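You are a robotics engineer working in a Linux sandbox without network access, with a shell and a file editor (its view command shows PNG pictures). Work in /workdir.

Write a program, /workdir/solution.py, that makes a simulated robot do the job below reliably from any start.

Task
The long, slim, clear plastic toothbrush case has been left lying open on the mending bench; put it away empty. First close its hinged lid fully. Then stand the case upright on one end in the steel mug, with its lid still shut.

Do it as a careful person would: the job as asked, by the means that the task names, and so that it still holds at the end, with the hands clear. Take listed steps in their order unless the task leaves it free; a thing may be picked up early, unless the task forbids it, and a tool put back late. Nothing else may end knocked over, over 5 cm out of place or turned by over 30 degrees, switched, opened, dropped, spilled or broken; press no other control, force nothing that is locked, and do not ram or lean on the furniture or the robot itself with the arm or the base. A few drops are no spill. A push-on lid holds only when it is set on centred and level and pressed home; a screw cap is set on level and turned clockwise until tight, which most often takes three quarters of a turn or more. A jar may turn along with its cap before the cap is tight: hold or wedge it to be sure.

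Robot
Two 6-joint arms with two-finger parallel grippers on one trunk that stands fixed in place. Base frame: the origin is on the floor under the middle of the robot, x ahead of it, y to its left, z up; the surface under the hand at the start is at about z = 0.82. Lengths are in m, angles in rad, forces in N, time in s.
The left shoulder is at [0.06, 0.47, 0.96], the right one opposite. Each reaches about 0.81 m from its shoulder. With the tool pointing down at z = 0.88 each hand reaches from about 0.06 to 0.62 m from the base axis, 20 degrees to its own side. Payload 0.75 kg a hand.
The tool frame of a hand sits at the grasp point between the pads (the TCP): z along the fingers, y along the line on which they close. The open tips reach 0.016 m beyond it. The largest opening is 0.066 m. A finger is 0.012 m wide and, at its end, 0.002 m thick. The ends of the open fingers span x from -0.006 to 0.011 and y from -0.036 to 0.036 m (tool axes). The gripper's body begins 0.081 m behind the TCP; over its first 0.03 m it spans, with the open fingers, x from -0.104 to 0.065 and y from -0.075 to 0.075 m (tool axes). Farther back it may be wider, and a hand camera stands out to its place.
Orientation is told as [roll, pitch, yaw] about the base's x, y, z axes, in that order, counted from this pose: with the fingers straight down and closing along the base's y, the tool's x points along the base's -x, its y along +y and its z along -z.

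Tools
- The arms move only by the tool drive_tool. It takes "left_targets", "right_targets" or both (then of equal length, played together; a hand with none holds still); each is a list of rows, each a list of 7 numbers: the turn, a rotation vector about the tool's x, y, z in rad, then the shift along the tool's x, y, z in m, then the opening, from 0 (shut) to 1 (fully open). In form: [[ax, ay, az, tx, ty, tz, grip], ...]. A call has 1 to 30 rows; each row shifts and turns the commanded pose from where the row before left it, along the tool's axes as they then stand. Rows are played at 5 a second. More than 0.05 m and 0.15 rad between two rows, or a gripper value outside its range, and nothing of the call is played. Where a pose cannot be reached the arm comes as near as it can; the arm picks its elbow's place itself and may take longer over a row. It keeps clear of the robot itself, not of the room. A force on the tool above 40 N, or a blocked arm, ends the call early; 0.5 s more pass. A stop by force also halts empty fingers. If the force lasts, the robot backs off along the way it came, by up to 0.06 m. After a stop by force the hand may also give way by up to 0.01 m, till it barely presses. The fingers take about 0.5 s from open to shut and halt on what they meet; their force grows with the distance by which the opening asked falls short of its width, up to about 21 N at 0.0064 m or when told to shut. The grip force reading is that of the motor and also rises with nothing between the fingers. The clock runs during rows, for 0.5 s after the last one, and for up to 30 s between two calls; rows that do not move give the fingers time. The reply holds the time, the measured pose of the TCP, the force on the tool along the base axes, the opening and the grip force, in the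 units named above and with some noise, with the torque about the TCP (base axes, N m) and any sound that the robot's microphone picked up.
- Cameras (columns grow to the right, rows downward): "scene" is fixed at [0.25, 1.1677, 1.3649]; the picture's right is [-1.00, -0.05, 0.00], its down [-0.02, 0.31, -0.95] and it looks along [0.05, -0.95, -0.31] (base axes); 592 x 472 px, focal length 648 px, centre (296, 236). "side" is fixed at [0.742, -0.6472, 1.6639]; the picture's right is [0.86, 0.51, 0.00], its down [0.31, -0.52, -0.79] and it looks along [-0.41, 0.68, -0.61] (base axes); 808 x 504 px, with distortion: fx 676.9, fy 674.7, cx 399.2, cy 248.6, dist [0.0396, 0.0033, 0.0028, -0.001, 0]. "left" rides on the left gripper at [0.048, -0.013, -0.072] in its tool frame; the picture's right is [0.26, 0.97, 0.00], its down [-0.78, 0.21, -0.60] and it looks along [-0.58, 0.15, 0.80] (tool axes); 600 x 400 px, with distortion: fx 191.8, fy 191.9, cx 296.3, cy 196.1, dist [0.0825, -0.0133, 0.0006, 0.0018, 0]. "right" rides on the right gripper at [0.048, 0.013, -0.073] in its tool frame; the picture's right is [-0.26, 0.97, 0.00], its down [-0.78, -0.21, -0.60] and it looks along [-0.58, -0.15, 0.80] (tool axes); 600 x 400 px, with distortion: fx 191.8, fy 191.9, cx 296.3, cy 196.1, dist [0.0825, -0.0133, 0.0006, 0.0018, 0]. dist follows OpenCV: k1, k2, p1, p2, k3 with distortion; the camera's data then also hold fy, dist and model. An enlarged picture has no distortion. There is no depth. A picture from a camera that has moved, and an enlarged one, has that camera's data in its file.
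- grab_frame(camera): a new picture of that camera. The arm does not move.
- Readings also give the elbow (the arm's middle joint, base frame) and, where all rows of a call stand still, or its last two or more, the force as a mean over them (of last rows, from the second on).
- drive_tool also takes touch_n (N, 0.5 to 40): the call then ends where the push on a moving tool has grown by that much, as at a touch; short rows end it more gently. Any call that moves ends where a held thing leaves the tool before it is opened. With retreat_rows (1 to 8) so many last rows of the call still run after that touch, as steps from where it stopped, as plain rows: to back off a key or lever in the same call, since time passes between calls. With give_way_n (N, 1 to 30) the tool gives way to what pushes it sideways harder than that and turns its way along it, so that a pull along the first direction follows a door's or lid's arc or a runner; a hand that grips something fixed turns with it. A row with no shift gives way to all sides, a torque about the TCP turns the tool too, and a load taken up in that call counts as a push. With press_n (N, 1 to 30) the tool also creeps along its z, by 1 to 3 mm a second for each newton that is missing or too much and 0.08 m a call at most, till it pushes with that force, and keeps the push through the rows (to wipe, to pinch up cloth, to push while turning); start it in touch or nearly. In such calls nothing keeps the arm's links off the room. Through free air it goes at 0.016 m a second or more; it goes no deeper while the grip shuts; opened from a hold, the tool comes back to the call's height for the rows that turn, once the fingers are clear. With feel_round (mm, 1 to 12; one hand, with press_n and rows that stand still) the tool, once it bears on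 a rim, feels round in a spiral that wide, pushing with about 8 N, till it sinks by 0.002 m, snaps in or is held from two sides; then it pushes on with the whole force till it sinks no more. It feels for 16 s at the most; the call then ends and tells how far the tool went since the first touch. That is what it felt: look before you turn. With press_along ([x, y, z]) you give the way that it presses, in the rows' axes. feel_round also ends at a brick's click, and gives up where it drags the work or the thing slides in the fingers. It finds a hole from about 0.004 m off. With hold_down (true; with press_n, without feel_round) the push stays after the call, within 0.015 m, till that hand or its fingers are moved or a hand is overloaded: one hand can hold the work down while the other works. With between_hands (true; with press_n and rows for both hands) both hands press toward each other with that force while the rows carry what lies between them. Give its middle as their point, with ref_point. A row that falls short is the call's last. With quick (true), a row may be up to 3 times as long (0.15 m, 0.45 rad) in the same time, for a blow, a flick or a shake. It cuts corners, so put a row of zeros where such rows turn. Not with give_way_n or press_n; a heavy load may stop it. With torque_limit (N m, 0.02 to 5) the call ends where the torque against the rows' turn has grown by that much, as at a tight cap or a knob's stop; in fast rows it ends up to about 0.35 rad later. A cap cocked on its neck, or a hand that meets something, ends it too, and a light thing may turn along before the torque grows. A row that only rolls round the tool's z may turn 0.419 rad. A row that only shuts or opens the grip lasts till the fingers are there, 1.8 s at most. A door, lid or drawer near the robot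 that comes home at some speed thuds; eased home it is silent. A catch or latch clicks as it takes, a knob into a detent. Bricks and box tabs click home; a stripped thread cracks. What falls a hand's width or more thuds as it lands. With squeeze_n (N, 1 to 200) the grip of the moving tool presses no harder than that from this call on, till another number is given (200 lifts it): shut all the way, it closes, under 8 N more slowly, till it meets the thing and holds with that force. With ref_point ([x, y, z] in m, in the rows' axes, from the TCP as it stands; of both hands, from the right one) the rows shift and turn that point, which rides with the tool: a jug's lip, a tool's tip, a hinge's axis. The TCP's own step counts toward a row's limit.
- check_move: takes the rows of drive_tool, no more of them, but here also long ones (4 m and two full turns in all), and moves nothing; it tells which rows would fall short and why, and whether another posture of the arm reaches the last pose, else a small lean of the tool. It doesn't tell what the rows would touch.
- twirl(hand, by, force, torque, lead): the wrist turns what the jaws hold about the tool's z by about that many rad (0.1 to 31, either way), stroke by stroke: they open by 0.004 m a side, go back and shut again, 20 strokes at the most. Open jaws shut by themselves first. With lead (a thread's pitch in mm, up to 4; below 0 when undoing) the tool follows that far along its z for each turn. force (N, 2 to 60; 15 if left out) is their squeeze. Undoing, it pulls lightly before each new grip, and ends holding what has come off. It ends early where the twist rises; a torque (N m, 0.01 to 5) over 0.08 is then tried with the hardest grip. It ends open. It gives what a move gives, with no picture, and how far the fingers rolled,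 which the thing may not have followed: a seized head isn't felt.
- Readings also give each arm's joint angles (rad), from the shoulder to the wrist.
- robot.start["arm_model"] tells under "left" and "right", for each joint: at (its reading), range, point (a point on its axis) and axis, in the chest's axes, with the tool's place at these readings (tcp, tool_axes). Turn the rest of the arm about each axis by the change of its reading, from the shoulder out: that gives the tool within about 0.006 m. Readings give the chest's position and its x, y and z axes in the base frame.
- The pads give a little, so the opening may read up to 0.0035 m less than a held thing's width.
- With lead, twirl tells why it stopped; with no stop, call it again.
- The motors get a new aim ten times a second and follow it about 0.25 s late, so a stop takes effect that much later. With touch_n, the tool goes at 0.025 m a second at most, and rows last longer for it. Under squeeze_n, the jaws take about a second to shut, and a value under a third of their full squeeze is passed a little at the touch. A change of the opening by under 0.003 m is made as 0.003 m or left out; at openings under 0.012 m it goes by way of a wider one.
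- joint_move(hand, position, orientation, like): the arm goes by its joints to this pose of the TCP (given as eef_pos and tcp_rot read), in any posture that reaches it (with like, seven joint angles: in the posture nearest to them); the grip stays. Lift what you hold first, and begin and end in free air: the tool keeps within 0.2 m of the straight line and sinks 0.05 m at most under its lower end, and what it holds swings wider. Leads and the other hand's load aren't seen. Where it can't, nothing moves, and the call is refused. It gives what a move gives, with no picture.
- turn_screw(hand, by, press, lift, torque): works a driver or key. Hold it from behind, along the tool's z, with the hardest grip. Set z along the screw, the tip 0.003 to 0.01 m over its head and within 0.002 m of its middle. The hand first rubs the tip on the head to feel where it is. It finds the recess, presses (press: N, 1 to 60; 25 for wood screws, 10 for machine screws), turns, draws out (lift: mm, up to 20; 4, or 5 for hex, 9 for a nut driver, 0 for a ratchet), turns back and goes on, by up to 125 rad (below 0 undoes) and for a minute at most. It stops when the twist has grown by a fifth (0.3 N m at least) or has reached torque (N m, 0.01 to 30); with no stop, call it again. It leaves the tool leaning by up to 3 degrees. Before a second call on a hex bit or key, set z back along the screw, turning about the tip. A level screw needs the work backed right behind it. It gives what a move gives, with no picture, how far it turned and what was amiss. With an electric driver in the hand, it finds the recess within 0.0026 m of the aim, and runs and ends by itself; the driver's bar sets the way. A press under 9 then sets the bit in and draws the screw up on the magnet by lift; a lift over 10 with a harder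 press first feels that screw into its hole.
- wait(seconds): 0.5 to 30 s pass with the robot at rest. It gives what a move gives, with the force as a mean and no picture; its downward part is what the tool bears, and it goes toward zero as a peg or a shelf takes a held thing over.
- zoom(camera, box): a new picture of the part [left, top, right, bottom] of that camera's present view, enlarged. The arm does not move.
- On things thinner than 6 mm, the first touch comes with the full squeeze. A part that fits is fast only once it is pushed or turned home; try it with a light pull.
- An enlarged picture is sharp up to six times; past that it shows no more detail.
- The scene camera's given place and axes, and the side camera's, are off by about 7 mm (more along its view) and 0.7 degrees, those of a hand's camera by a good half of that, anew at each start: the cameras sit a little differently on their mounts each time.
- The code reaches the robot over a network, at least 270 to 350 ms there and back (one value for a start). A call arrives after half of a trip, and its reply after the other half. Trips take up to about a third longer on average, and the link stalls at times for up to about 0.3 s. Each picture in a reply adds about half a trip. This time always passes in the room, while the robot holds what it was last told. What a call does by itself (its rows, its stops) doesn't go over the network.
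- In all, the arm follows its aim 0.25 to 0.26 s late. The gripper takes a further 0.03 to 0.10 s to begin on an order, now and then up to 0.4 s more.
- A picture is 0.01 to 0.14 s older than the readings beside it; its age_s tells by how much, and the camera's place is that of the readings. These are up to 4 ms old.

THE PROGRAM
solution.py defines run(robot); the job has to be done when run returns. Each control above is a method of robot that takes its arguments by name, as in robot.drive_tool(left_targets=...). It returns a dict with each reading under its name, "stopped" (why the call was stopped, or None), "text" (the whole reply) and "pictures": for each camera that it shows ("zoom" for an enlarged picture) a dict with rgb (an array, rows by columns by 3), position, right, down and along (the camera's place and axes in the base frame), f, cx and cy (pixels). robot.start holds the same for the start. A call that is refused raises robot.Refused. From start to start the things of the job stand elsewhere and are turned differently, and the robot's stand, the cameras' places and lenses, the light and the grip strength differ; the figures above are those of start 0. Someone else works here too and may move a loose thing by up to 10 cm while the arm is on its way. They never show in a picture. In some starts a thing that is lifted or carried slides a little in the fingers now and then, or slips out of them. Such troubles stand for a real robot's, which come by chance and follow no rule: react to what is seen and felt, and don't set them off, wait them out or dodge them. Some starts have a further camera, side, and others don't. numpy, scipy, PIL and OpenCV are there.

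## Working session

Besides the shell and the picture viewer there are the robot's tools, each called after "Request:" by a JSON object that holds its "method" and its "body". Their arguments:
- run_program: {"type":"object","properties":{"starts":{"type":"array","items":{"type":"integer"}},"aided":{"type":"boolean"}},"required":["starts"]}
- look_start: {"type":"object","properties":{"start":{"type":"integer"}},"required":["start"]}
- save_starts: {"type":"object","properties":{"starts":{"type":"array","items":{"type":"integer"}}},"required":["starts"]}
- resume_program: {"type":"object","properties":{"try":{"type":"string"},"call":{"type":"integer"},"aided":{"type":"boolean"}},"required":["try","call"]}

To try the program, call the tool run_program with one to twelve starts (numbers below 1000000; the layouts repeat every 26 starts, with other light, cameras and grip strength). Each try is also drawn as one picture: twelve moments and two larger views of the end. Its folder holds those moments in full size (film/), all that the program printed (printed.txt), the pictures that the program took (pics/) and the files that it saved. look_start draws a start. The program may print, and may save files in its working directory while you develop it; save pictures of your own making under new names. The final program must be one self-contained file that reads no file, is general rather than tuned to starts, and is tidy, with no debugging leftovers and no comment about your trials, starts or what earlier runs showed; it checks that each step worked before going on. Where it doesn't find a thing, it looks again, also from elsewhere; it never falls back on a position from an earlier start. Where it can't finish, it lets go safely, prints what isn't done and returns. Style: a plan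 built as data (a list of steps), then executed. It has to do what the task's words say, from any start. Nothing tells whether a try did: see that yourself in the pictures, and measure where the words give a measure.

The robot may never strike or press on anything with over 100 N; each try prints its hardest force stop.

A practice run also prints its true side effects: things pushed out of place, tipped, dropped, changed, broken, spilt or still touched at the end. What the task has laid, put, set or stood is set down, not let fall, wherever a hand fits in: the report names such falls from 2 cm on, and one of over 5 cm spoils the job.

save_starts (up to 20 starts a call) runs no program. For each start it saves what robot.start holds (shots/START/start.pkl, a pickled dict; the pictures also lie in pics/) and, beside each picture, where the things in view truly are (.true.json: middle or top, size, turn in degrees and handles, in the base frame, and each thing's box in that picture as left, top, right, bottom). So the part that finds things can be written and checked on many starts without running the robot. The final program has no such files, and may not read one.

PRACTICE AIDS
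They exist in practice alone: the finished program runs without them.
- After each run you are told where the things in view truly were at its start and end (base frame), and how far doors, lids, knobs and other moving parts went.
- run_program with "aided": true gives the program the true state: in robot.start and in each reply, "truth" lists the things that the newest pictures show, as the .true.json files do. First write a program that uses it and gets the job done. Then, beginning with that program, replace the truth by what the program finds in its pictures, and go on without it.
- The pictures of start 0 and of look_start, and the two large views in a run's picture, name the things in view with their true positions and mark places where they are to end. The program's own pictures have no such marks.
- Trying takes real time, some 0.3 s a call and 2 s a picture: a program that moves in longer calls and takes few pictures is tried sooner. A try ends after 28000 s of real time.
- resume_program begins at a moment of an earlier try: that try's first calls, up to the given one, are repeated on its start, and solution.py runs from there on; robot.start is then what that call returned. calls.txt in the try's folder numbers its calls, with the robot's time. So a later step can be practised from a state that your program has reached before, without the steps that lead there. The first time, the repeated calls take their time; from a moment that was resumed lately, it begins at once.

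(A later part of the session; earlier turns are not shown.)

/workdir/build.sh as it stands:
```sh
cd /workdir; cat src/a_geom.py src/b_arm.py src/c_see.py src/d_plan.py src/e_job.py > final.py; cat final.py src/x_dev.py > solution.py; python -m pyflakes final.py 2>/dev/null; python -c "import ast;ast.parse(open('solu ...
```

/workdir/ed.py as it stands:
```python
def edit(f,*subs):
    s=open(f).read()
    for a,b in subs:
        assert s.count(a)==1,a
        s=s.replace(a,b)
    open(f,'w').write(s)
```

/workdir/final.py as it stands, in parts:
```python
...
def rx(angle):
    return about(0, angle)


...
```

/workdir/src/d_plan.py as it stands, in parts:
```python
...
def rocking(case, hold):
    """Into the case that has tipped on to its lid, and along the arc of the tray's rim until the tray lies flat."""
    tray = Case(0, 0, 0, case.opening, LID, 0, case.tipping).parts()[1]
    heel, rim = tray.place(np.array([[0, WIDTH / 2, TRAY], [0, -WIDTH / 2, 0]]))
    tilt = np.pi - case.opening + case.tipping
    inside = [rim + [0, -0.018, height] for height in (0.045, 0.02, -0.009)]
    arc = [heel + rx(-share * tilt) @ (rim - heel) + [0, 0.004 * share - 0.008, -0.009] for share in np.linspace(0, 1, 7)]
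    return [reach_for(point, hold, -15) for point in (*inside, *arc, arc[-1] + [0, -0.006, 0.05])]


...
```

```bash
cd /workdir && cat src/e_job.py
```

```text
# ---------------------------------------------------------------- the job

def outlook(arm, aside=0.3, yaw=30, tilt=33):
    """A pose high over the bench's front edge. The first of them is also where the arm waits."""
    side = np.sign(arm.kin.shoulder[1])
    return Pose([0.21, aside * side, 1.14], rz(-yaw * DEG * side) @ ry(-tilt * DEG) @ TOOL_DOWN)


OUTLOOKS = [(0.45, 0, 33), (0.1, 0, 25), (0.55, -20, 20), (0.25, 0, 45)]


class Job:
    """What is known of the case and the mug, and the steps of the work."""

    def __init__(self, robot):
        self.robot = robot
        self.arms = [Arm(robot, name) for name in ("left", "right")]
        self.planner = Planner(self.arms)
        self.arm = self.grip = self.heading = self.empty_mouth = None
        self.case, self.place, self.dead_ends = POSTURES[0], np.zeros(2), []
        self.sighted = self.released = False
        self.doubts = self.presses = self.regrips = self.misses = 0

    @property
    def latched(self):
        return any(arm.clicked for arm in self.arms)

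    @property
    def holding(self):
        return bool(self.grip and self.arm) and 0.025 < self.arm.opening < 0.042

    @property
    def tipped(self):
        return self.case.bottom == LID and self.case.opening > FOLDED

    # moving and looking

    def go(self, arm, pose, load=None):
        if self.arm not in (None, arm):
            self.park()
        self.arm = arm
        arm.follow(self.planner.route(arm, pose, load))
        if norm(arm.lag) > 0.01:
            arm.jump(pose)
            arm.line(pose)

    def park(self):
        if self.arm:
            self.arm.grip = 0.0
            self.go(self.arm, outlook(self.arm))
        self.arm = None

    def look(self, camera):
        arm = next((arm for arm in self.arms if arm.name == camera), None)
        return View(self.robot.grab_frame(camera=camera)["pictures"][camera], arm)

    def look_round(self):
        return [self.look(camera) for camera in self.robot.start["pictures"]]

    def look_closely(self, point):
        """An enlarged view of a point from the working hand."""
        arm = self.arm
        picture = self.robot.start["pictures"][arm.name]
        local = (point - (arm.pose @ arm.mount).p) @ (arm.pose @ arm.mount).R
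        half, size = np.array([120, 80]), np.array(picture["rgb"].shape[1::-1])
        middle = np.clip([picture["cx"], picture["cy"]] + picture["f"] * local[:2] / local[2], half, size - half)
        box = np.r_[middle - half, middle + half].astype(int).tolist()
        return View(self.robot.zoom(camera=arm.name, box=box)["pictures"]["zoom"], arm, shadows=False)

    def track(self, hinge):
        """Bring the place of the case up to date from the working hand's view."""
        agreement, case = refit_case(self.look(self.arm.name), self.case, 0.014, hinge * DEG)
        if agreement < max(0.5 - 0.08 * self.doubts, 0.2):
            self.doubts += 1
            raise Setback("the case is not where it was")
        self.case = case

    def approach(self, arm, motion, hinge=0):
        """Make a motion with open fingers, looking at each of its poses and making up for what is seen.

        From close by, the lid's angle and the case's distance are hard to tell apart,
        so each look starts from the angle that was seen from afar.
        """
        arm.grip, posture = 1.0, {"opening": self.case.opening, "roll": self.case.tipping}
        self.go(arm, self.case.frame @ motion()[0])
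        for stage in range(len(motion())):
            for again in range(3):
                if stage or again:
                    arm.line(self.case.frame @ motion()[stage], step=0.012)
                self.case = replace(self.case, **posture)
                self.track(hinge)
                miss = (self.case.frame @ motion()[stage]).inverse() @ arm.pose
                if abs(miss.p[1]) < 0.007 and norm(miss.p) < 0.014:
                    break
        arm.line(self.case.frame @ motion()[-1], step=0.006)

    def sink(self, depths):
        """Lower the hand by these depths in turn. Tells whether it touched, and stops there."""
        arm, top, free = self.arm, self.arm.target, self.arm.lag[2]
        for depth in depths:
            arm.line(top + -depth * UP, step=0.006)
            free = min(free, arm.lag[2])
            if arm.lag[2] > 0.005 + np.clip(free, 0, 0.003):
                return True
        return False

    def squeeze(self, *widths):
        self.arm.set_grip(0)
        if min(abs(self.arm.opening + 0.0015 - width) for width in widths) > 0.004:
            raise Setback("the fingers did not close on the case")

    def ferry(self, spot, grip):
        arm, lift = self.arm, LIFT * UP
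        arm.line(arm.target + lift, spot @ grip + lift)
        self.case = self.case.at(spot)
        self.sink(LIFT + np.array([-0.018, -0.006, 0.001]))

    def let_go(self):
        """Set down what is held, open the fingers a little and draw them back."""
        arm = self.arm
        if self.holding:
            spot = self.planner.shelf(arm, self.case, self.grip)
            self.go(arm, spot @ self.grip + LIFT * UP, self.grip.inverse())
            self.case = self.case.at(spot)
            self.sink(np.arange(0.01, LIFT + 0.012, 0.005))
        self.grip = None
        if arm and arm.pose.p[2] < RIM + 0.1:
            arm.set_grip(min(arm.opening + 0.016, JAWS))
            arm.line(backed(arm.target, 0.03), backed(arm.target, 0.05) + 0.02 * UP)

    # the steps

    def calibrate(self):
        reading = self.robot.wait(seconds=0.5)
        for arm in self.arms:
            arm.reading = reading
            arm.skew += mounting_error(self.look(arm.name))

    def unfold_arms(self):
        for arm in sorted(self.arms, key=lambda arm: norm(arm.pose.p - outlook(arm).p)):
            arm.jump(outlook(arm))
            arm.set_grip(0)

    def survey(self):
        """Find the case and the mug with all cameras, and from further places if need be."""
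        self.park()
        views, fits = self.look_round(), []
        for place, arm in [*product(OUTLOOKS, self.arms), (None, None)]:
            fits += [find_case(view, self.case) for view in views[len(fits):]]
            support, case = consensus(fits, self.dead_ends)
            lead, rim = find_mug(views)
            if arm is None or support > 0.6 and lead > 0.6:
                break
            arm.line(outlook(arm, *place), step=0.04)
            views.append(self.look(arm.name))
            arm.line(outlook(arm), step=0.04)
        if lead < 0.2:
            raise Setback("the mug is nowhere to be seen")
        self.planner.rim = rim
        if support < 0.15:
            self.dead_ends = []
            raise Setback("the case is nowhere to be seen")
        self.case, self.sighted = best_posture(views, fits, case, replace(self.case, z=TABLE)), support > 1
        self.planner.bench = Bench([view for view in views if view.arm], case)

    def locate(self):
        """Look the case over from near by, and from other sides if it does not show clearly."""
        expected, fits, sighted, self.sighted = self.case, [], self.sighted, False
        for slant in (0, 0, 50, -50):
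            arm, pose = self.planner.view(expected.frame.p + 0.02 * UP, expected.yaw + slant * DEG)
            arm.grip = 1.0
            self.go(arm, pose)
            agreement, case = find_case(self.look(arm.name), expected)
            fits.append((agreement, case))
            if agreement < 0.4 and not sighted or agreement > 0.7 and norm(case.middle - expected.middle) < 0.04:
                break
            if agreement > 0.4:
                expected = expected.centred(*case.middle, case.yaw)
        agreement, case = max(reversed(fits), key=lambda fit: min(fit[0], 0.8))
        if agreement < 0.45:
            self.dead_ends.append(self.case.middle)
            raise Setback("the case is not where it was")
        if norm(case.middle - self.place) > 0.03:
            self.place, self.doubts = case.middle, 0
        if self.latched and (case.opening < 40 * DEG or agreement < 0.65):
            case = replace(POSTURES[2], x=case.x, y=case.y, yaw=case.yaw)
        else:
            for arm in self.arms:
                arm.clicked = False
        self.case, self.planner.crest = replace(case, opening=min(case.opening, WIDE)), RIM

    def rock(self):
        """Rock the open case from its lid back on to its tray."""
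        arm, hold = cheapest(self.planner.holds(self.case, rocking, 0.004), "no arm can reach the case")
        self.approach(arm, lambda: rocking(self.case, hold)[:2], hinge=2)
        arm.set_grip(0)
        arm.line(*(self.case.frame @ pose for pose in rocking(self.case, hold)[2:]), step=0.005)
        self.case = replace(self.case.shifted(0, 0.05), yaw=self.case.yaw + np.pi, bottom=TRAY, roll=0.0)
        self.survey()
        self.locate()
        if self.tipped:
            raise Setback("the case still lies on its lid")

    def fold(self):
        """Pinch the standing flap and fold it well past the upright."""
        arm, hold, spot = self.planner.closing(self.case)
        self.approach(arm, lambda: pinching(self.case, hold), hinge=2)
        self.squeeze(self.case.flap)
        astride = pinching(self.case, hold)[-1]
        self.case = self.case.at(Pose((arm.pose @ astride.inverse()).p, self.case.frame.R))
        if spot:
            self.ferry(spot, astride)
        arm.line(*(self.case.frame @ pose for pose in folding(self.case, hold)), step=0.006)
        self.case = replace(self.case.at(self.case.frame @ Pose([0, -LEAD, 0])), opening=55 * DEG, roll=0.0)
        arm.set_grip(self.case.flap + 0.015)
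        out, above = (self.case.frame @ pose for pose in leaving(self.case, hold))
        arm.line(out, step=0.01)
        arm.grip = 1.0
        arm.line(above, step=0.01)
        self.track(15)
        if self.case.opening > FOLDED:
            raise Setback("the lid did not stay folded")

    def sweep(self):
        """Stroke the flap down on to its catch."""
        arm, hold = cheapest(self.planner.holds(self.case, sweeping, 0.004), "no arm can reach the lid")
        self.approach(arm, lambda: sweeping(self.case, hold)[:1], hinge=8)
        arm.set_grip(0)
        poses = [self.case.frame @ pose for pose in sweeping(self.case, hold)]
        arm.line(*poses[1:3], step=0.012)
        arm.line(*poses[3:], step=0.004)
        self.case = replace(self.case.at(self.case.frame @ Pose([0, -0.006, 0])), opening=8 * DEG)
        arm.line(arm.target + 0.02 * UP, self.case.frame @ pressing(self.case, hold, 0)[0])
        arm.set_grip(JAWS)
        self.track(8)
        if self.case.opening > LAID:
            raise Setback("the lid did not stay down")

    def press(self):
        """Press the flap's free edge, ever harder, until the catch clicks."""
        along = (0.026, 0.029, 0.023)[self.presses % 3]

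        def motion(case, hold):
            return pressing(case, hold, along)

        arm, hold = cheapest(self.planner.holds(self.case, motion, 0.004), "no arm can reach the lid")
        self.approach(arm, lambda: motion(self.case, hold)[:2], hinge=2)
        arm.set_grip(PRONGS)
        self.presses += 1
        arm.line(*(self.case.frame @ pose for pose in motion(self.case, hold)[2:]), step=0.004)
        flat, depth = arm.target, 0.0
        while not self.latched and arm.force[2] < 37 and depth < min(0.05, arm.lag[2] + 0.012):
            depth += np.clip((38 - arm.force[2]) / 2500, 0.0015, 0.006)
            arm.line(flat + -depth * UP, step=0.003)
        arm.line(flat + 0.002 * UP, backed(flat, 0.03), step=0.012)
        if not self.latched:
            raise Setback("the catch did not click")

    def clasp(self, arm, hold):
        self.case = replace(self.case, opening=0.0, bottom=TRAY, roll=0.0)
        self.approach(arm, lambda: gripping(self.case, hold))
        self.squeeze(WIDTH, TRAY + LID)
        seen = self.case.parts()[0].inverse() @ arm.pose
        self.grip = Pose(seen.p * [1, 0, 1], ry(np.arctan2(-seen.R[0, 2], -seen.R[2, 2])) @ rz(hold.flip) @ TOOL_DOWN)

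    def relay(self):
        """Move the shut case to where a hand can take it to the mug, unless it lies so already."""
        takers = self.planner.takers()
        if any(np.isfinite(option[0]) for option in self.planner.taking(self.case.frame, takers)):
            return
        arm, hold, spot = self.planner.relaying(self.case, takers)
        self.clasp(arm, hold)
        self.ferry(spot, gripping(self.case, hold)[-1])
        self.grip = None
        self.let_go()
        self.locate()

    def take(self):
        options = self.planner.taking(self.case.frame, self.planner.takers())
        arm, hold, end = cheapest(options, "no arm can take the case to the mug")
        self.case = replace(self.case, yaw=self.case.yaw + end)
        self.clasp(arm, hold)
        self.misses = 0
        arm.line(arm.target + 0.04 * UP, step=0.012)
        agreement, grip = fit_held(self.look(arm.name), arm.pose, self.grip)
        if agreement > 0.62:
            self.grip = grip
        slide = gripping(self.case, hold)[-1].inverse() @ self.grip
        slid = self.grip.p - gripping(self.case, hold)[-1].p
        if self.regrips < 2 and (abs(slid[0]) > 0.025 or slid[2] > 0.013 or slide.R[2, 2] < np.cos(10 * DEG)):
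            self.regrips += 1
            raise Setback("the case has slid in the fingers")

    def recheck_mug(self):
        """See whether the mug has been moved meanwhile."""
        self.misses += 1
        if self.misses > 2 + self.regrips // 2:
            raise Setback("the case will not go in, held as it is")
        views = self.look_round()
        lead, rim = find_mug(views)
        if lead > 0.4:
            self.planner.rim = rim
        self.empty_mouth = np.nan_to_num([mouth_tint(view, self.planner.rim) for view in views])

    def face_mug(self):
        arm, planner = self.arm, self.planner
        options = [(cost + 0.2 * planner.travel(arm, upright(planner.rim, heading, HOVER) @ self.grip), heading)
                   for cost, heading in planner.headings(arm, self.grip, 0.004)]
        self.heading, = cheapest(options, "the hand cannot stand the case in the mug in this grip")

    def erect(self):
        """Turn the case upright beside the mug and see how it sits in the fingers."""
        arm = self.arm
        self.face_mug()
        for pose in self.planner.backdrops(arm, self.heading, self.grip)[:6:2]:
            self.go(arm, pose, self.grip.inverse())
            end = (arm.pose @ self.grip.inverse() @ Pose([LENGTH / 2 - 0.01, 0, TRAY])).p
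            agreement, grip = fit_held(self.look_closely(end), arm.pose, self.grip)
            if agreement > 0.5:
                self.grip = grip
                break
        self.face_mug()

    def spot_rim(self, slack):
        clarity, rim = fit_rim(self.look_closely(self.planner.rim), self.planner.rim, slack)
        if clarity < max(0.36 - 0.03 * self.doubts, 0.27):
            self.doubts += 1
            self.draw_out()
            raise Setback("the mug is not where it was")
        self.planner.rim = rim

    def draw_out(self):
        """Raise the case straight up, until its lower end is well over the rim."""
        end = (self.arm.target @ self.grip.inverse() @ Pose([LENGTH / 2, 0, 0])).p
        self.arm.line(self.arm.target + max(0.0, RIM + HOVER - end[2]) * UP, step=0.012)

    def aim(self):
        """Bring the case's lower end over the middle of the mug."""
        arm, planner = self.arm, self.planner
        self.go(arm, sighting(arm, planner.rim, self.heading) @ self.grip, self.grip.inverse())
        self.spot_rim(0.04)
        for height in (0.025, 0.012, 0.012, 0.012):
            arm.line(upright(planner.rim, self.heading, height) @ self.grip, step=0.012)
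            self.spot_rim(0.015)
            miss = (upright(planner.rim, self.heading, height) @ self.grip).p - arm.pose.p
            if height < 0.02 and norm(miss[:2]) < 0.003:
                break

    def lower(self):
        """Lower the case to the mug's floor. How the rim seems to drift on the way tells the true vertical."""
        arm, planner = self.arm, self.planner
        high, first = arm.pose.p[2], planner.rim
        arm.line(upright(first, self.heading, 0.008) @ self.grip, step=0.006)
        if self.sink([0.012, 0.018, 0.024, 0.03, 0.038]):
            self.draw_out()
            raise Setback("the case met the mug's rim")
        if self.sink([0.01, 0.02, 0.028]):
            return
        self.spot_rim(0.03)
        if norm(planner.rim[:2] - first[:2]) < 0.011:
            askew = np.clip(np.cross(UP, planner.rim - first) / (high - arm.pose.p[2]), -0.09, 0.09)
            plumb = Pose(planner.rim, turn(askew)) @ upright(np.zeros(3), self.heading, -0.064)
            arm.line(plumb @ self.grip, step=0.006)
        if not self.sink(np.arange(0.008, 0.055, 0.005)):
            self.draw_out()
            raise Setback("the case did not reach the mug's floor")

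    def release(self):
        arm, self.grip, self.released = self.arm, None, True
        self.planner.crest = STANDING
        arm.set_grip(0.042)
        arm.set_grip(JAWS)
        arm.line(backed(arm.target, 0.03), backed(arm.target, 0.08), step=0.012)

    def check(self):
        """With the hands clear, see that the case shows in the mug's mouth and that it lies nowhere else."""
        near = [self.look(self.arm.name)] if self.arm else []
        self.planner.crest = STANDING
        self.park()
        views = self.look_round() + near
        tints = np.array([mouth_tint(view, self.planner.rim) for view in views])
        change = tints - np.pad(self.empty_mouth, (0, len(near)))
        needed, self.released = 1 if self.released else 5, False
        if not (change > needed).any() or lies_apart(views, self.planner.rim):
            raise Setback("the case is not in the mug")


Step = namedtuple("Step", "name action purpose resume resume_holding due", defaults=[None, lambda job: True])
PLAN = [
    Step("calibrate", Job.calibrate, "see how the hand cameras sit", "calibrate"),
    Step("unfold", Job.unfold_arms, "clear the cameras' view", "unfold"),
    Step("survey", Job.survey, "find the case and the mug", "survey"),
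    Step("locate", Job.locate, "look the case over", "survey"),
    Step("rock", Job.rock, "set the case back on its tray", "survey", due=lambda job: job.tipped),
    Step("fold", Job.fold, "fold the lid forward", "survey", due=lambda job: job.case.opening > FOLDED),
    Step("sweep", Job.sweep, "lay the lid down", "locate", due=lambda job: job.case.opening > LAID),
    Step("press", Job.press, "press the lid home", "locate", due=lambda job: not job.latched),
    Step("relay", Job.relay, "bring the case within reach of the mug", "locate"),
    Step("take", Job.take, "take the case", "locate"),
    Step("recheck", Job.recheck_mug, "see where the mug is now", "survey"),
    Step("erect", Job.erect, "turn the case upright", "check"),
    Step("aim", Job.aim, "bring the case over the mug", "check", "recheck"),
    Step("lower", Job.lower, "lower the case into the mug", "check", "recheck"),
    Step("release", Job.release, "let go of the case", "check"),
    Step("check", Job.check, "see that the case stands in the mug", "survey"),
]
MAX_SETBACKS = 20


def run(robot):
    job, names = Job(robot), [step.name for step in PLAN]
    index, setbacks, troubles = 0, 0, (Setback, robot.Refused, ValueError, cv2.error)
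    while index < len(PLAN):
        step = PLAN[index]
        try:
            if step.due(job):
                step.action(job)
            index += 1
        except troubles as setback:
            print(f"{step.name}: {setback}")
            setbacks += 1
            job.planner.caution *= 0.6 if isinstance(setback, Impasse) else 1
            if job.holding and step.resume_holding and setbacks < MAX_SETBACKS:
                index = names.index(step.resume_holding)
                continue
            for _ in range(3):
                with suppress(*troubles):
                    job.let_go()
                    break
            if setbacks == MAX_SETBACKS:
                print("Not done: " + "; ".join(step.purpose for step in PLAN[index:]) + ".")
                return
            index = names.index(step.resume)
    print("Done: the case is shut and stands in the mug.")
```

```bash
cd /workdir && cat mkresume.py build.sh && python - <<'E'
from ed import edit
edit('src/d_plan.py',("""    arc = [heel + rx(-share * tilt) @ (rim - heel) + [0, 0.004 * share - 0.008, -0.009] for share in np.linspace(0, 1, 7)]
""","""    arc = [heel + rx(-share * tilt) @ (rim - heel) + [0, 0.004 * share - 0.008, -0.009]
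           for share in np.linspace(0, 1, 7)]
"""))
E
sh build.sh; awk 'length>120' final.py; python mkresume.py 2729 "{'left':[2.5,-0.9,-5.4],'right':[-3.7,0,-4.2]}"; tail -30 solution.py
```

```text
import pickle,sys,numpy as np,json
st=pickle.load(open(f'shots/{sys.argv[1]}/start.pkl','rb'))
lit=json.dumps({k:st[k] for k in('arm_model','chest position')},default=lambda a:a.tolist()).replace('false','False')
s=open('solution.py').read()
s+=f'''
_run2 = run
SKEW = {sys.argv[2]}
mounting_error = lambda view: np.array(SKEW[view.arm.name]) / 1000
def run(robot):
    start = dict({lit}); pics = {{}}
    robot.drive_tool(left_targets=[[0,0,0,0,0,0,1]]*4, right_targets=[[0,0,0,0,0,0,1]]*4)
    for cam in {list(st['pictures'])}: pics[cam] = robot.grab_frame(camera=cam)['pictures'][cam]
    start.update(robot.wait(seconds=0.5)); start['pictures'] = pics
    class R:
        def __getattr__(s, k): return start if k == 'start' else getattr(robot, k)
    _run2(R())
'''
open('solution.py','w').write(s)
cd /workdir; cat src/a_geom.py src/b_arm.py src/c_see.py src/d_plan.py src/e_job.py > final.py; cat final.py src/x_dev.py > solution.py; python -m pyflakes final.py 2>/dev/null; python -c "import ast;ast.parse(open('solution.py').read())"
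    refit_case = g
    try: _track(s, hinge)
    finally: refit_case = f
Job.track = track
def wrapped(step):
    def action(job):
        DEV.step, DEV.job = step.name, job; say(step.name.upper())
        try: step.action(job)
        except Setback as e: say('SETBACK', e); raise
        except Exception: say('SETBACK', traceback.format_exc()); raise
    return step._replace(action=action)
PLAN = [wrapped(step) for step in PLAN]
_run = run
def run(robot):
    upd(robot.start)
    try: _run(Spy(robot))
    except Exception: print(traceback.format_exc()[-1200:])
    finally: pickle.dump(DEV.log, open('log.pkl', 'wb'))

_run2 = run
SKEW = {'left':[2.5,-0.9,-5.4],'right':[-3.7,0,-4.2]}
mounting_error = lambda view: np.array(SKEW[view.arm.name]) / 1000
def run(robot):
    start = dict({"arm_model": {"left": {"at": [0.0014, -0.33528, 0.0, 1.58371, -0.00052, 1.89979, 0.00157], "range": [[-3.05433, 3.05433], [-1.81514, 1.22173], [0.0, 0.0], [0.03491, 3.10669], [-3.05433, 3.05433], [-1.8326, 2.19911], [-3.05433, 3.05433]], "point": [[0.06, 0.47, -0.0481], [0.06, 0.47, 0.0], [0.06, 0.47, 0.0], [0.0175, 0.4701, 0.3029], [0.2072, 0.4698, 0.3662], [0.3021, 0.4697, 0.3979], [0.3014, 0.4697, 0.2932]], "axis": [[0.0, 0.0, -1.0], [0.0013, 1.0, 0.0], [0.0, 0.0, 0.0], [0.0013, 1.0, 0.0], [-0.9485, 0.0013, -0.3167], [0.0011, 1.0, 0.0005], [0.0067, -0.0006, 1.0]], "slides": [False, False, False, False, False, False, False], "tcp": [0.3008, 0.4698, 0.1982], "tool_axes": [[-1.0, -0.0013, 0.0059], [-0.0013, 1.0, 0.0006], [-0.0059, 0.0006, -1.0]]}, "right": {"at": [0.50684, -0.16738, 0.0, 1.38632, 0.00017, 1.93068, 0.50248], "range": [[-3.05433, 3.05433], [-1.81514, 1.22173], [0.0, 0.0], [0.03491, 3.10669], [-3.05433, 3.05433], [-1.8326, 2.19911], [-3.05433, 3.05433]], "point": [[0.06, -0.47, -0.048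], [0.06, -0.47, 0.0], [0.06, -0.47, 0.0], [0.0677, -0.4658, 0.3057], [0.2318, -0.3746, 0.3746], [0.3139, -0.3291, 0.4091], [0.3131, -0.3295, 0.3044]], "axis": [[0.0, 0.0, 1.0], [-0.4854, 0.8743, 0.0], [0.0, 0.0, 0.0], [-0.4854, 0.8743, 0.0], [0.8208, 0.4557, 0.3446], [-0.4854, 0.8743, 0.0002], [-0.0072, -0.0038, -1.0]], "slides": [False, False, False, False, False, False, False], "tcp": [0.3125, -0.3298, 0.2094], "tool_axes": [[-1.0, -0.0035, 0.0064], [-0.0036, 1.0, -0.0038], [-0.0064, -0.0038, -1.0]]}}, "chest position": [0.0, 0.0, 0.9601]}); pics = {}
    robot.drive_tool(left_targets=[[0,0,0,0,0,0,1]]*4, right_targets=[[0,0,0,0,0,0,1]]*4)
    for cam in ['scene', 'right', 'left', 'side']: pics[cam] = robot.grab_frame(camera=cam)['pictures'][cam]
    start.update(robot.wait(seconds=0.5)); start['pictures'] = pics
    class R:
        def __getattr__(s, k): return start if k == 'start' else getattr(robot, k)
    _run2(R())
```

Request:
{"method": "resume_program", "body": {"try": "021_start2729", "call": 82, "aided": true}}

```text
start 2729: the program ran to its end; ended at 366 s after 114 calls; force stops 0; side effects: none; picture: runs/027_start2729/film.png
truly, at the start (base frame, m): travel case lid middle [0.334, -0.295, 0.856], turned to 110.0 degrees (shut 0.0, open 110.0); toothbrush travel case middle [0.362, -0.312, 0.831], turned 59.0 degrees; steel mug middle [0.457, -0.128, 0.864], turned 35.0 degrees; stitch length dial middle [0.684, -0.225, 1.053], turned to 60.0 degrees (shut 0.0, open 180.0); thread spool middle [0.575, 0.42, 0.845], turned 90.0 degrees; thimble middle [0.563, -0.37, 0.831], turned 90.0 degrees; thread spool middle [0.575, 0.37, 0.845], turned 90.0 degrees; toothbrush middle [0.42, -0.57, 0.828], turned 90.0 degrees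; cloth-wrapped button blank middle [0.585, 0.482, 0.828], turned 90.0 degrees; cloth-wrapped button blank middle [0.585, 0.518, 0.828], turned 90.0 degrees; press ram middle [0.655, 0.64, 0.95], slid to -0.0 (shut 0.0, open 0.058); brass button middle [0.59, -0.35, 0.824], turned 90.0 degrees; ultrasonic start button middle [0.582, -0.52, 0.873], slid to -0.0 (shut 0.0, open 0.003)
truly, at the end (base frame, m): travel case lid middle [0.465, -0.117, 0.921], turned to 0.0 degrees (shut 0.0, open 110.0); toothbrush travel case middle [0.485, -0.116, 0.921], turned 40.0 degrees; steel mug middle [0.457, -0.128, 0.864], turned 35.0 degrees
truly, parts that move: travel case lid turns from 0 (shut) to 110 (open) degrees: 110 at the start, -0 to 110 on the way, 0 at the end; stitch length dial turns from 0 (shut) to 180 (open) degrees: 60 at the start, 60 to 60 on the way, 60 at the end; press ram slides from 0 (shut) to 58 (open) mm: -0 at the start, -0 to -0 on the way, -0 at the end; ultrasonic start button slides from 0 (shut) to 3 (open) mm: -0 at the start, -0 to -0 on the way, -0 at the end; sewing machine power switch slides from 0 (shut) to 14 (open) mm: 0 at the start, 0 to 0 on the way, 0 at the end; sewing hand wheel turns from 0 (shut) to 360 (open) degrees: -0 at the start, -0 to -0 on the way, -0 at the end; thread tension dial turns from 0 (shut) to 180 (open) degrees: 90 at the start, 90 to 90 on the way, 90 at the end; sewing start button slides from 0 (shut) to 3 (open) mm: -0 at the start, -0 to -0 on the way, -0 at the end
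Done: the case is shut and stands in the mug.
```

```bash
cd /workdir && cut -c1-220 runs/027_start2729/trace.txt | head -90
```

```text
CALIBRATE
UNFOLD
   JUMP l [210 300 1140] -> [209 300 1140] time: 167.2
   168.7 l 1 [209 299 1140] lag [0 -1 -0] F [-1 -2 2] w 0.0 | [398 -334 841] y60.0 t55 lid 110.0 mug [476 -115] 
   JUMP r [210 -300 1140] -> [209 -301 1143] time: 169.7
   171.3 r 1 [209 -301 1143] lag [0 0 -1] F [-3 -0 5] w 0.0 | [398 -334 841] y60.0 t55 lid 110.0 mug [476 -115] 
SURVEY
 #5 find_case 0.82 0.385 -0.316 z-7 y-120 op104 b11 r-15 p1 4.0s
 #5 find_case 0.95 0.367 -0.329 z-13 y-124 op92 b22 r-0 p1 2.8s
 #5 find_case 0.23 0.407 -0.493 z-12 y117 op118 b22 r-0 p0 3.4s
 #5 find_case 0.82 0.350 -0.328 z-20 y-120 op108 b11 r-15 p-0 4.6s
 #5 consensus 2.24 0.370 -0.326 z-13 y-124 op92 b22 r-0 p1 0.0s
 #5 find_mug 1.83 [ 0.48  -0.121  0.908] 0.1s
 #5 best_posture 0.365 -0.323 z+5 y-124 op110 b11 r-15 p0 10.6s
LOCATE
   201.5 r 9 [334 -374 947] lag [1 -3 1] F [0 -0 6] w 0.0658 | [398 -334 841] y60.0 t55 lid 110.0 mug [476 -115] 
 #6 find_case 1.00 0.364 -0.317 z-1 y-124 op108 b11 r-16 p0 3.5s
ROCK
   207.1 r 3 [385 -334 916] lag [-1 -2 1] F [-12 -5 -2] w 0.0658 | [398 -334 841] y60.0 t55 lid 110.0 mug [476 -115] 
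 #7 track 0.98 0.361 -0.316 z+5 y-124 op110 b11 r-15 p-3
   209.2 r 2 [382 -332 895] lag [-1 -1 -0] F [2 -0 6] w 0.0658 | [398 -334 841] y60.0 t55 lid 110.0 mug [476 -115] 
 #8 track 0.99 0.361 -0.316 z+5 y-124 op110 b11 r-15 p-3
   211.1 r 1 [383 -331 896] lag [-1 0 -0] F [-13 -4 -1] w 0.0658 | [398 -334 841] y60.0 t55 lid 110.0 mug [476 -115] 
   212.5 r 1 [383 -331 896] lag [-1 0 -0] F [-6 -2 2] w 0.0 | [398 -334 841] y60.0 t55 lid 110.0 mug [476 -115] 
   220.4 r 31 [418 -354 896] lag [-0 0 -1] F [-0 -1 -9] w 0.0 | [417 -346 831] y61.0 t0 lid 110.0 mug [476 -115] 
   223.6 r 12 [209 -298 1138] lag [-1 2 -2] F [6 6 6] w 0.0 | [417 -346 831] y61.0 t0 lid 110.0 mug [476 -115] 
 #12 find_case 0.95 0.456 -0.349 z-21 y62 op124 b22 r2 p-1 2.9s
 #12 find_case 0.97 0.416 -0.360 z-17 y58 op115 b22 r0 p-2 3.1s
 #12 find_case 0.87 0.411 -0.377 z+20 y67 op116 b22 r-3 p2 2.5s
 #12 find_case 0.98 0.411 -0.351 z-16 y61 op110 b22 r-1 p-1 3.0s
 #12 consensus 3.58 0.423 -0.358 z-16 y61 op110 b22 r-1 p-1 0.0s
 #12 find_mug 1.76 [ 0.48  -0.121  0.908] 0.2s
 #12 best_posture 0.423 -0.358 z+0 y61 op110 b22 r0 p-3 13.8s
   254.3 r 11 [393 -409 941] lag [-1 -1 0] F [-2 -0 3] w 0.0658 | [417 -346 831] y61.0 t0 lid 110.0 mug [476 -115] 
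 #13 find_case 1.00 0.417 -0.349 z-3 y57 op112 b22 r0 p2 3.2s
FOLD
   259.4 r 2 [354 -371 922] lag [-1 0 -0] F [12 3 -1] w 0.0658 | [417 -346 831] y61.0 t0 lid 110.0 mug [476 -115] 
 #14 track 0.99 0.417 -0.351 z-3 y57 op113 b22 r2 p1
   261.8 r 3 [360 -372 896] lag [-2 -1 1] F [2 1 7] w 0.0658 | [417 -346 831] y61.0 t0 lid 110.0 mug [476 -115] 
 #15 track 0.99 0.416 -0.350 z-2 y57 op112 b22 r1 p1
   263.9 r 2 [362 -371 882] lag [-2 -1 -1] F [2 -1 6] w 0.0658 | [417 -346 831] y61.0 t0 lid 110.0 mug [476 -115] 
 #16 track 0.98 0.415 -0.349 z-1 y57 op112 b22 r2 p1
   266.0 r 2 [364 -368 870] lag [-3 -0 -1] F [3 -1 7] w 0.0658 | [417 -346 831] y61.0 t0 lid 110.0 mug [476 -115] 
 #17 track 0.98 0.416 -0.349 z-1 y56 op112 b22 r2 p2
   267.9 r 1 [364 -368 868] lag [-3 -1 -3] F [-8 -4 -0] w 0.0658 | [417 -346 831] y61.0 t0 lid 110.0 mug [476 -115] 
   269.3 r 1 [364 -368 868] lag [-3 -0 -3] F [-9 -2 -1] w 0.0085 | [417 -346 831] y60.0 t1 lid 110.0 mug [476 -115] 
   272.6 r 12 [405 -391 872] lag [1 4 6] F [-16 4 10] w 0.0085 | [433 -354 831] y60.0 t0 lid 52.7 mug [476 -115] 
   273.9 r 1 [405 -394 867] lag [1 0 1] F [-13 1 4] w 0.0256 | [433 -354 831] y60.0 t0 lid 52.6 mug [476 -115] 
   275.5 r 4 [426 -409 891] lag [0 -0 -1] F [-16 3 1] w 0.0256 | [433 -354 831] y60.0 t0 lid 52.6 mug [476 -115] 
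   277.1 r 4 [412 -400 918] lag [-1 -0 -3] F [16 -1 -1] w 0.0655 | [433 -354 831] y60.0 t0 lid 52.6 mug [476 -115] 
 #18 track 0.98 0.429 -0.359 z-1 y58 op49 b22 r-2 p4
SWEEP
   279.2 r 2 [439 -369 922] lag [-0 -0 -0] F [-15 -0 -1] w 0.0655 | [433 -354 831] y60.0 t0 lid 52.6 mug [476 -115] 
 #19 track 0.98 0.427 -0.358 z+0 y58 op50 b22 r0 p3
   281.0 r 1 [435 -368 922] lag [-1 -0 -2] F [16 0 -2] w 0.0655 | [433 -354 831] y60.0 t0 lid 52.6 mug [476 -115] 
   282.5 r 1 [435 -367 923] lag [-2 0 -1] F [12 1 -4] w 0.0 | [433 -354 831] y60.0 t0 lid 52.6 mug [476 -115] 
   284.5 r 6 [417 -356 889] lag [2 -2 -0] F [-2 -1 4] w 0.0 | [433 -354 831] y60.0 t0 lid 52.6 mug [476 -115] 
   288.1 r 14 [441 -370 873] lag [-0 1 1] F [15 1 0] w 0.0 | [438 -357 831] y61.0 t0 lid 5.5 mug [476 -115] 
   290.3 r 7 [436 -367 909] lag [-1 0 -2] F [14 1 -0] w 0.0 | [438 -357 831] y61.0 t0 lid 6.2 mug [476 -115] 
   291.8 r 1 [436 -368 908] lag [-1 0 -3] F [13 1 -3] w 0.0658 | [438 -357 831] y61.0 t0 lid 6.2 mug [476 -115] 
 #20 track 0.99 0.434 -0.364 z+0 y58 op8 b22 r-1 p1
PRESS
   294.0 r 2 [440 -368 911] lag [-0 0 -0] F [-13 -4 -1] w 0.0658 | [438 -357 831] y61.0 t0 lid 6.2 mug [476 -115] 
 #21 track 0.99 0.436 -0.363 z-0 y58 op8 b22 r-1 p1
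   296.2 r 3 [441 -365 883] lag [-1 2 1] F [2 0 6] w 0.0658 | [438 -357 831] y61.0 t0 lid 6.2 mug [476 -115] 
 #22 track 0.99 0.437 -0.361 z+0 y58 op8 b22 r-1 p1
   298.1 r 1 [444 -363 884] lag [1 2 1] F [-14 -3 -1] w 0.0658 | [438 -357 831] y61.0 t0 lid 6.2 mug [476 -115] 
   299.6 r 1 [444 -363 884] lag [1 2 2] F [-6 -2 2] w 0.01 | [438 -357 831] y61.0 t0 lid 6.2 mug [476 -115] 
   301.2 r 4 [445 -364 872] lag [-0 2 3] F [-11 -0 9] w 0.0097 | [438 -358 831] y61.0 t1 lid -0.0 mug [476 -115] ['heard: click']
   302.9 r 4 [449 -368 896] lag [0 0 -3] F [-0 1 -9] w 0.01 | [439 -358 831] y61.0 t0 lid -0.0 mug [476 -115] 
RELAY
TAKE
   305.2 r 7 [397 -424 906] lag [-1 -1 3] F [2 -0 7] w 0.066 | [439 -358 831] y61.0 t0 lid -0.0 mug [476 -115] 
 #23 track 0.95 0.437 -0.356 z-3 y59 op0 b22 r1 p1
   307.4 r 3 [404 -406 874] lag [-3 0 -1] F [-1 -1 5] w 0.066 | [439 -358 831] y61.0 t0 lid -0.0 mug [476 -115] 
 #24 track 0.88 0.438 -0.356 z-1 y59 op0 b22 r1 p1
   309.5 r 2 [414 -397 860] lag [1 -0 1] F [-11 -1 4] w 0.066 | [439 -358 831] y61.0 t0 lid -0.0 mug [476 -115] 
 #25 track 0.84 0.438 -0.355 z-1 y59 op0 b22 r3 p0
   311.5 r 2 [420 -387 842] lag [2 1 -1] F [-11 -1 3] w 0.066 | [439 -358 831] y61.0 t0 lid -0.0 mug [476 -115] 
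 #26 track 0.69 0.437 -0.355 z+0 y59 op0 b22 r4 p1
   313.3 r 1 [419 -387 841] lag [2 1 -2] F [-8 0 -4] w 0.066 | [439 -358 831] y61.0 t0 lid -0.0 mug [476 -115] 
   315.1 r 1 [420 -386 842] lag [2 1 -1] F [-5 -2 0] w 0.0354 | [438 -357 832] y62.0 t0 lid -0.0 mug [476 -115] 
   316.7 r 4 [417 -385 881] lag [-0 2 -2] F [0 1 -10] w 0.0349 | [436 -355 868] y61.0 t4 lid -0.0 mug [476 -115] 
 #27 fit_held 0.63 end moved [1 -1 -8] 0.9s
RECHECK
 #31 find_mug 1.44 [ 0.48  -0.115  0.908] 0.1s
 #31 fit_rim 0.67 [ 0.507 -0.113  0.896] 0.1s
 #31 mouth_tint 1 0.1s
 #31 fit_rim 0.20 [ 0.491 -0.124  0.904] 0.1s
 #31 mouth_tint nan 0.1s
```

View /workdir/runs/027_start2729/film.png

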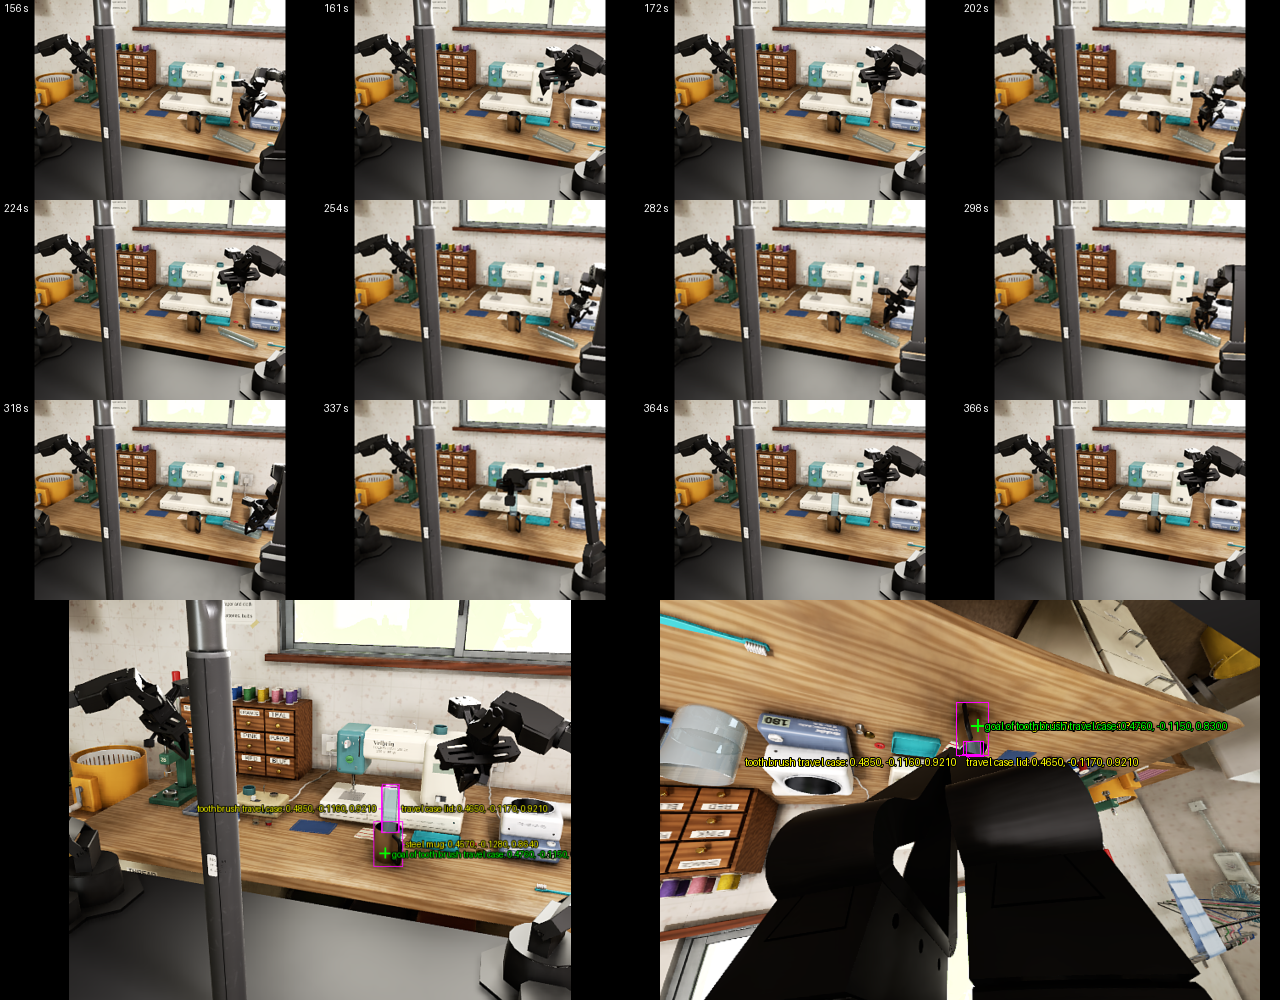

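```bash
cd /workdir && sh build.sh && cp final.py solution.py && cp final.py old/final_v19.py && mkdir -p old/v19 && cp src/*.py old/v19/ && awk 'length>120' final.py; python unused.py; python -c "print([3016+105*k for k in range(26)])"; cat src/a_geom.py src/b_arm.py
```

```text
unused arg gripping case
[3016, 3121, 3226, 3331, 3436, 3541, 3646, 3751, 3856, 3961, 4066, 4171, 4276, 4381, 4486, 4591, 4696, 4801, 4906, 5011, 5116, 5221, 5326, 5431, 5536, 5641]
"""Close the toothbrush case and stand it in the steel mug.

The lid is pinched and folded forward while the tray bears on the bench, then
pressed home with the fingertips. The shut case is gripped across its width,
turned upright and lowered into the mug under the eye of the hand camera.
"""
from collections import namedtuple
from contextlib import suppress
from dataclasses import dataclass, replace
from itertools import chain, product

import cv2
import numpy as np
from scipy import ndimage
from scipy.spatial.transform import Rotation

TABLE = 0.82
LENGTH, WIDTH, TRAY, LID = 0.194, 0.036, 0.022, 0.011
MUG_RADIUS, MUG_HEIGHT, MUG_DEPTH, HANDLE = 0.035, 0.088, 0.081, 0.046
TIP, JAWS = 0.016, 0.066
BACK_LIMIT = 0.61

DEG = np.pi / 180
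WIDE, FOLDED, LAID = 110 * DEG, 68 * DEG, 22 * DEG
UP = np.array([0.0, 0.0, 1.0])
TOOL_DOWN = np.diag([-1.0, 1.0, -1.0])


class Setback(Exception):
    """A step did not have the effect that it should have."""


class Impasse(Setback):
    """No plan keeps the margins that are asked for."""


# ---------------------------------------------------------------- geometry

def about(axis, angle):
    """Rotation matrices about coordinate axis 0, 1 or 2."""
    i, j = (axis + 1) % 3, (axis + 2) % 3
    matrix = np.zeros(np.shape(angle) + (3, 3))
    matrix[..., axis, axis] = 1
    matrix[..., i, i] = matrix[..., j, j] = np.cos(angle)
    matrix[..., j, i] = np.sin(angle)
    matrix[..., i, j] = -np.sin(angle)
    return matrix


def rx(angle):
    return about(0, angle)


def ry(angle):
    return about(1, angle)


def rz(angle):
    return about(2, angle)


def turn(vector):
    return Rotation.from_rotvec(vector).as_matrix()


def norm(vectors):
    return np.linalg.norm(vectors, axis=-1)


class Pose:
    """A rigid frame, or an array of them: position p and rotation R."""

    def __init__(self, p=(0, 0, 0), R=np.eye(3)):
        self.p, self.R = np.asarray(p, float), np.asarray(R, float)

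    @staticmethod
    def stack(poses):
        return Pose([pose.p for pose in poses], [pose.R for pose in poses])

    def __getitem__(self, index):
        return Pose(self.p[index], self.R[index])

    def __matmul__(self, other):
        return Pose(self.p + (self.R @ other.p[..., None])[..., 0], self.R @ other.R)

    def __add__(self, shift):
        return Pose(self.p + shift, self.R)

    def inverse(self):
        return Pose(-self.p @ self.R, self.R.T)

    def place(self, points):
        return self.p[..., None, :] + points @ np.swapaxes(self.R, -1, -2)

    def towards(self, other, step, angle=0.09):
        """Evenly spaced frames after this one, up to and with the other."""
        swing = Rotation.from_matrix(other.R @ self.R.T).as_rotvec()
        count = int(np.ceil(max(1, norm(other.p - self.p) / step, norm(swing) / angle)))
        share = np.arange(1, count + 1)[:, None] / count
        return Pose(self.p + share * (other.p - self.p), turn(share * swing) @ self.R)


def camera_of(picture):
    return Pose(picture["position"], np.column_stack([picture[axis] for axis in ("right", "down", "along")]))


class Kinematics:
    """Closed-form kinematics of one arm, with the elbow up and the wrist bent down."""

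    JOINTS = [0, 1, 3, 4, 5, 6]
    FLANGE = np.array([[0.0, 0, 1], [0, 1, 0], [-1, 0, 0]])

    def __init__(self, model, chest):
        points, at = np.array(model["point"]) + chest, model["at"]
        self.side = np.sign(model["axis"][0][2])
        self.shoulder = points[1]
        outward = rz(self.side * at[0])[:, 0]
        upper, fore = points[3] - points[1], points[5] - points[3]
        self.upper, self.fore = norm(upper), norm(fore)
        self.hand = norm(np.array(model["tcp"]) + chest - points[5])
        self.upper_zero = np.arctan2(upper[2], upper @ outward) + at[1]
        self.fore_zero = np.arctan2(fore[2], fore @ outward) + at[1] + at[3]
        self.low, self.high = np.array(model["range"])[self.JOINTS].T + [[0.12], [-0.12]]
        self.low[4] = 0.2

    def forward(self, q):
        q = np.moveaxis(q, -1, 0)
        base = rz(self.side * q[0])
        upper = base @ ry(q[1] - self.upper_zero)
        fore = base @ ry(q[1] + q[2] - self.fore_zero)
        R = fore @ rx(self.side * q[3]) @ ry(q[4]) @ rx(self.side * q[5]) @ self.FLANGE
        wrist = self.shoulder + self.upper * upper[..., 0] + self.fore * fore[..., 0]
        return Pose(wrist + self.hand * R[..., 2], R)

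    def wrist(self, pose):
        """The wrist's place as seen from the shoulder."""
        return pose.p - self.hand * pose.R[..., 2] - self.shoulder

    def inverse(self, pose):
        wrist = self.wrist(pose)
        a, b = self.upper, self.fore
        span = np.clip(norm(wrist), 0.1, a + b - 0.003)
        yaw = np.arctan2(wrist[..., 1], wrist[..., 0])
        rise = np.arctan2(wrist[..., 2], norm(wrist[..., :2]))
        upper = rise + np.arccos((a * a + span * span - b * b) / (2 * a * span))
        fore = rise - np.arccos((b * b + span * span - a * a) / (2 * b * span))
        M = np.swapaxes(rz(yaw) @ ry(-fore), -1, -2) @ pose.R @ self.FLANGE.T
        lift = self.upper_zero - upper
        return np.stack([self.side * yaw, lift, self.fore_zero - lift - fore,
                         self.side * np.arctan2(M[..., 1, 0], -M[..., 2, 0]),
                         np.arccos(np.clip(M[..., 0, 0], -1, 1)),
                         self.side * np.arctan2(M[..., 0, 1], M[..., 0, 2])], -1)

    def strain(self, poses, spare=0.0):
        """How near a run of poses comes to the arm's limits; infinite beyond them."""
        stretch = self.upper + self.fore - 0.008 - norm(self.wrist(poses)).max()
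        if stretch < spare:
            return np.inf
        q = self.inverse(poses).reshape(-1, 6)
        room = min((q - self.low).min(), (self.high - q).min())
        if room < 5 * spare or np.abs(np.diff(q, axis=0)).max(initial=0) > 2:
            return np.inf
        return np.exp(-stretch / 0.025) + np.exp(-room / 0.25)


# ---------------------------------------------------------------- the arms

class Arm:
    """One arm. It aims past each goal by what gravity and joint friction take away."""

    def __init__(self, robot, name):
        self.robot, self.name, self.reading = robot, name, robot.start
        self.kin = Kinematics(robot.start["arm_model"][name], np.array(robot.start["chest position"]))
        self.mount, self.skew = self.pose.inverse() @ camera_of(robot.start["pictures"][name]), np.zeros(3)
        self.grip, self.clicked = 1.0, False
        self.restart(self.joints)

    @property
    def joints(self):
        return np.array(self.reading[self.name + "_joint angles"])[Kinematics.JOINTS]

    @property
    def pose(self):
        angles = self.reading[self.name + "_tcp_rot"]
        return Pose(self.reading[self.name + "_eef_pos"],
                    Rotation.from_euler("xyz", angles).as_matrix() @ TOOL_DOWN)

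    @property
    def target(self):
        return self.kin.forward(self.goal)

    @property
    def lag(self):
        return self.pose.p - self.target.p

    @property
    def opening(self):
        return self.reading[self.name + "_grip_width"]

    @property
    def force(self):
        return self.reading[self.name + "_contact_force"]

    def losses(self, q):
        """The joints' sag and the half width of their friction bands."""
        lever = norm(self.kin.wrist(self.kin.forward(q))[:2])
        return (np.array([0, 0.004 - 0.055 * lever, -0.0065, 0, 0, 0]),
                np.array([0.0035, 0.007 + 0.02 * lever, 0.009, 0.004, 0.005, 0.004]))

    def restart(self, aim):
        self.aim, self.goal = aim, self.joints
        sag, band = self.losses(self.goal)
        self.slack = np.clip((aim - self.goal - sag) / band, -1, 1)

    def jump(self, pose):
        """Go by the joints, which also makes the commanded pose known exactly."""
        q = self.kin.inverse(pose)
        q = q + self.losses(q)[0]
        pose = self.kin.forward(q)
        angles = Rotation.from_matrix(pose.R @ TOOL_DOWN).as_euler("xyz")
        self.reading = self.robot.joint_move(hand=self.name, position=pose.p.tolist(),
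                                             orientation=angles.tolist(), like=np.insert(q, 2, 0).tolist())
        self.restart(q)

    def follow(self, path):
        """Play a path of joint angles, one row for each."""
        rows, last = [], self.kin.forward(self.aim)
        for q in path:
            self.slack = np.clip(self.slack + (q - self.goal) / 0.002, -1, 1)
            sag, band = self.losses(q)
            self.goal, self.aim = q, q + sag + band * self.slack
            for pose in last.towards(self.kin.forward(self.aim), 0.048, 0.145):
                step, last = last.inverse() @ pose, pose
                rows.append([*Rotation.from_matrix(step.R).as_rotvec().tolist(), *step.p.tolist(), self.grip])
        for first in range(0, len(rows), 30):
            self.reading = self.robot.drive_tool(**{self.name + "_targets": rows[first:first + 30]})
            text = self.reading["text"]
            self.clicked |= any(line.startswith("heard") and "click" in line for line in text.splitlines())
            if self.reading["stopped"] or "out of reach" in text:
                reason = self.reading["stopped"] or "a pose was out of reach"
                self.restart(self.joints)
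                self.jump(self.pose)
                raise Setback(reason)

    def line(self, *poses, step=0.02):
        """Go through these poses in straight lines."""
        legs, last = [], self.target
        for pose in poses:
            legs += list(last.towards(pose, step))
            last = pose
        legs = Pose.stack(legs)
        if not np.isfinite(self.kin.strain(legs, -0.02)):
            raise Setback("a pose is out of reach")
        self.follow(self.kin.inverse(legs))

        self.grip = opening / JAWS
        self.follow([self.goal])
```

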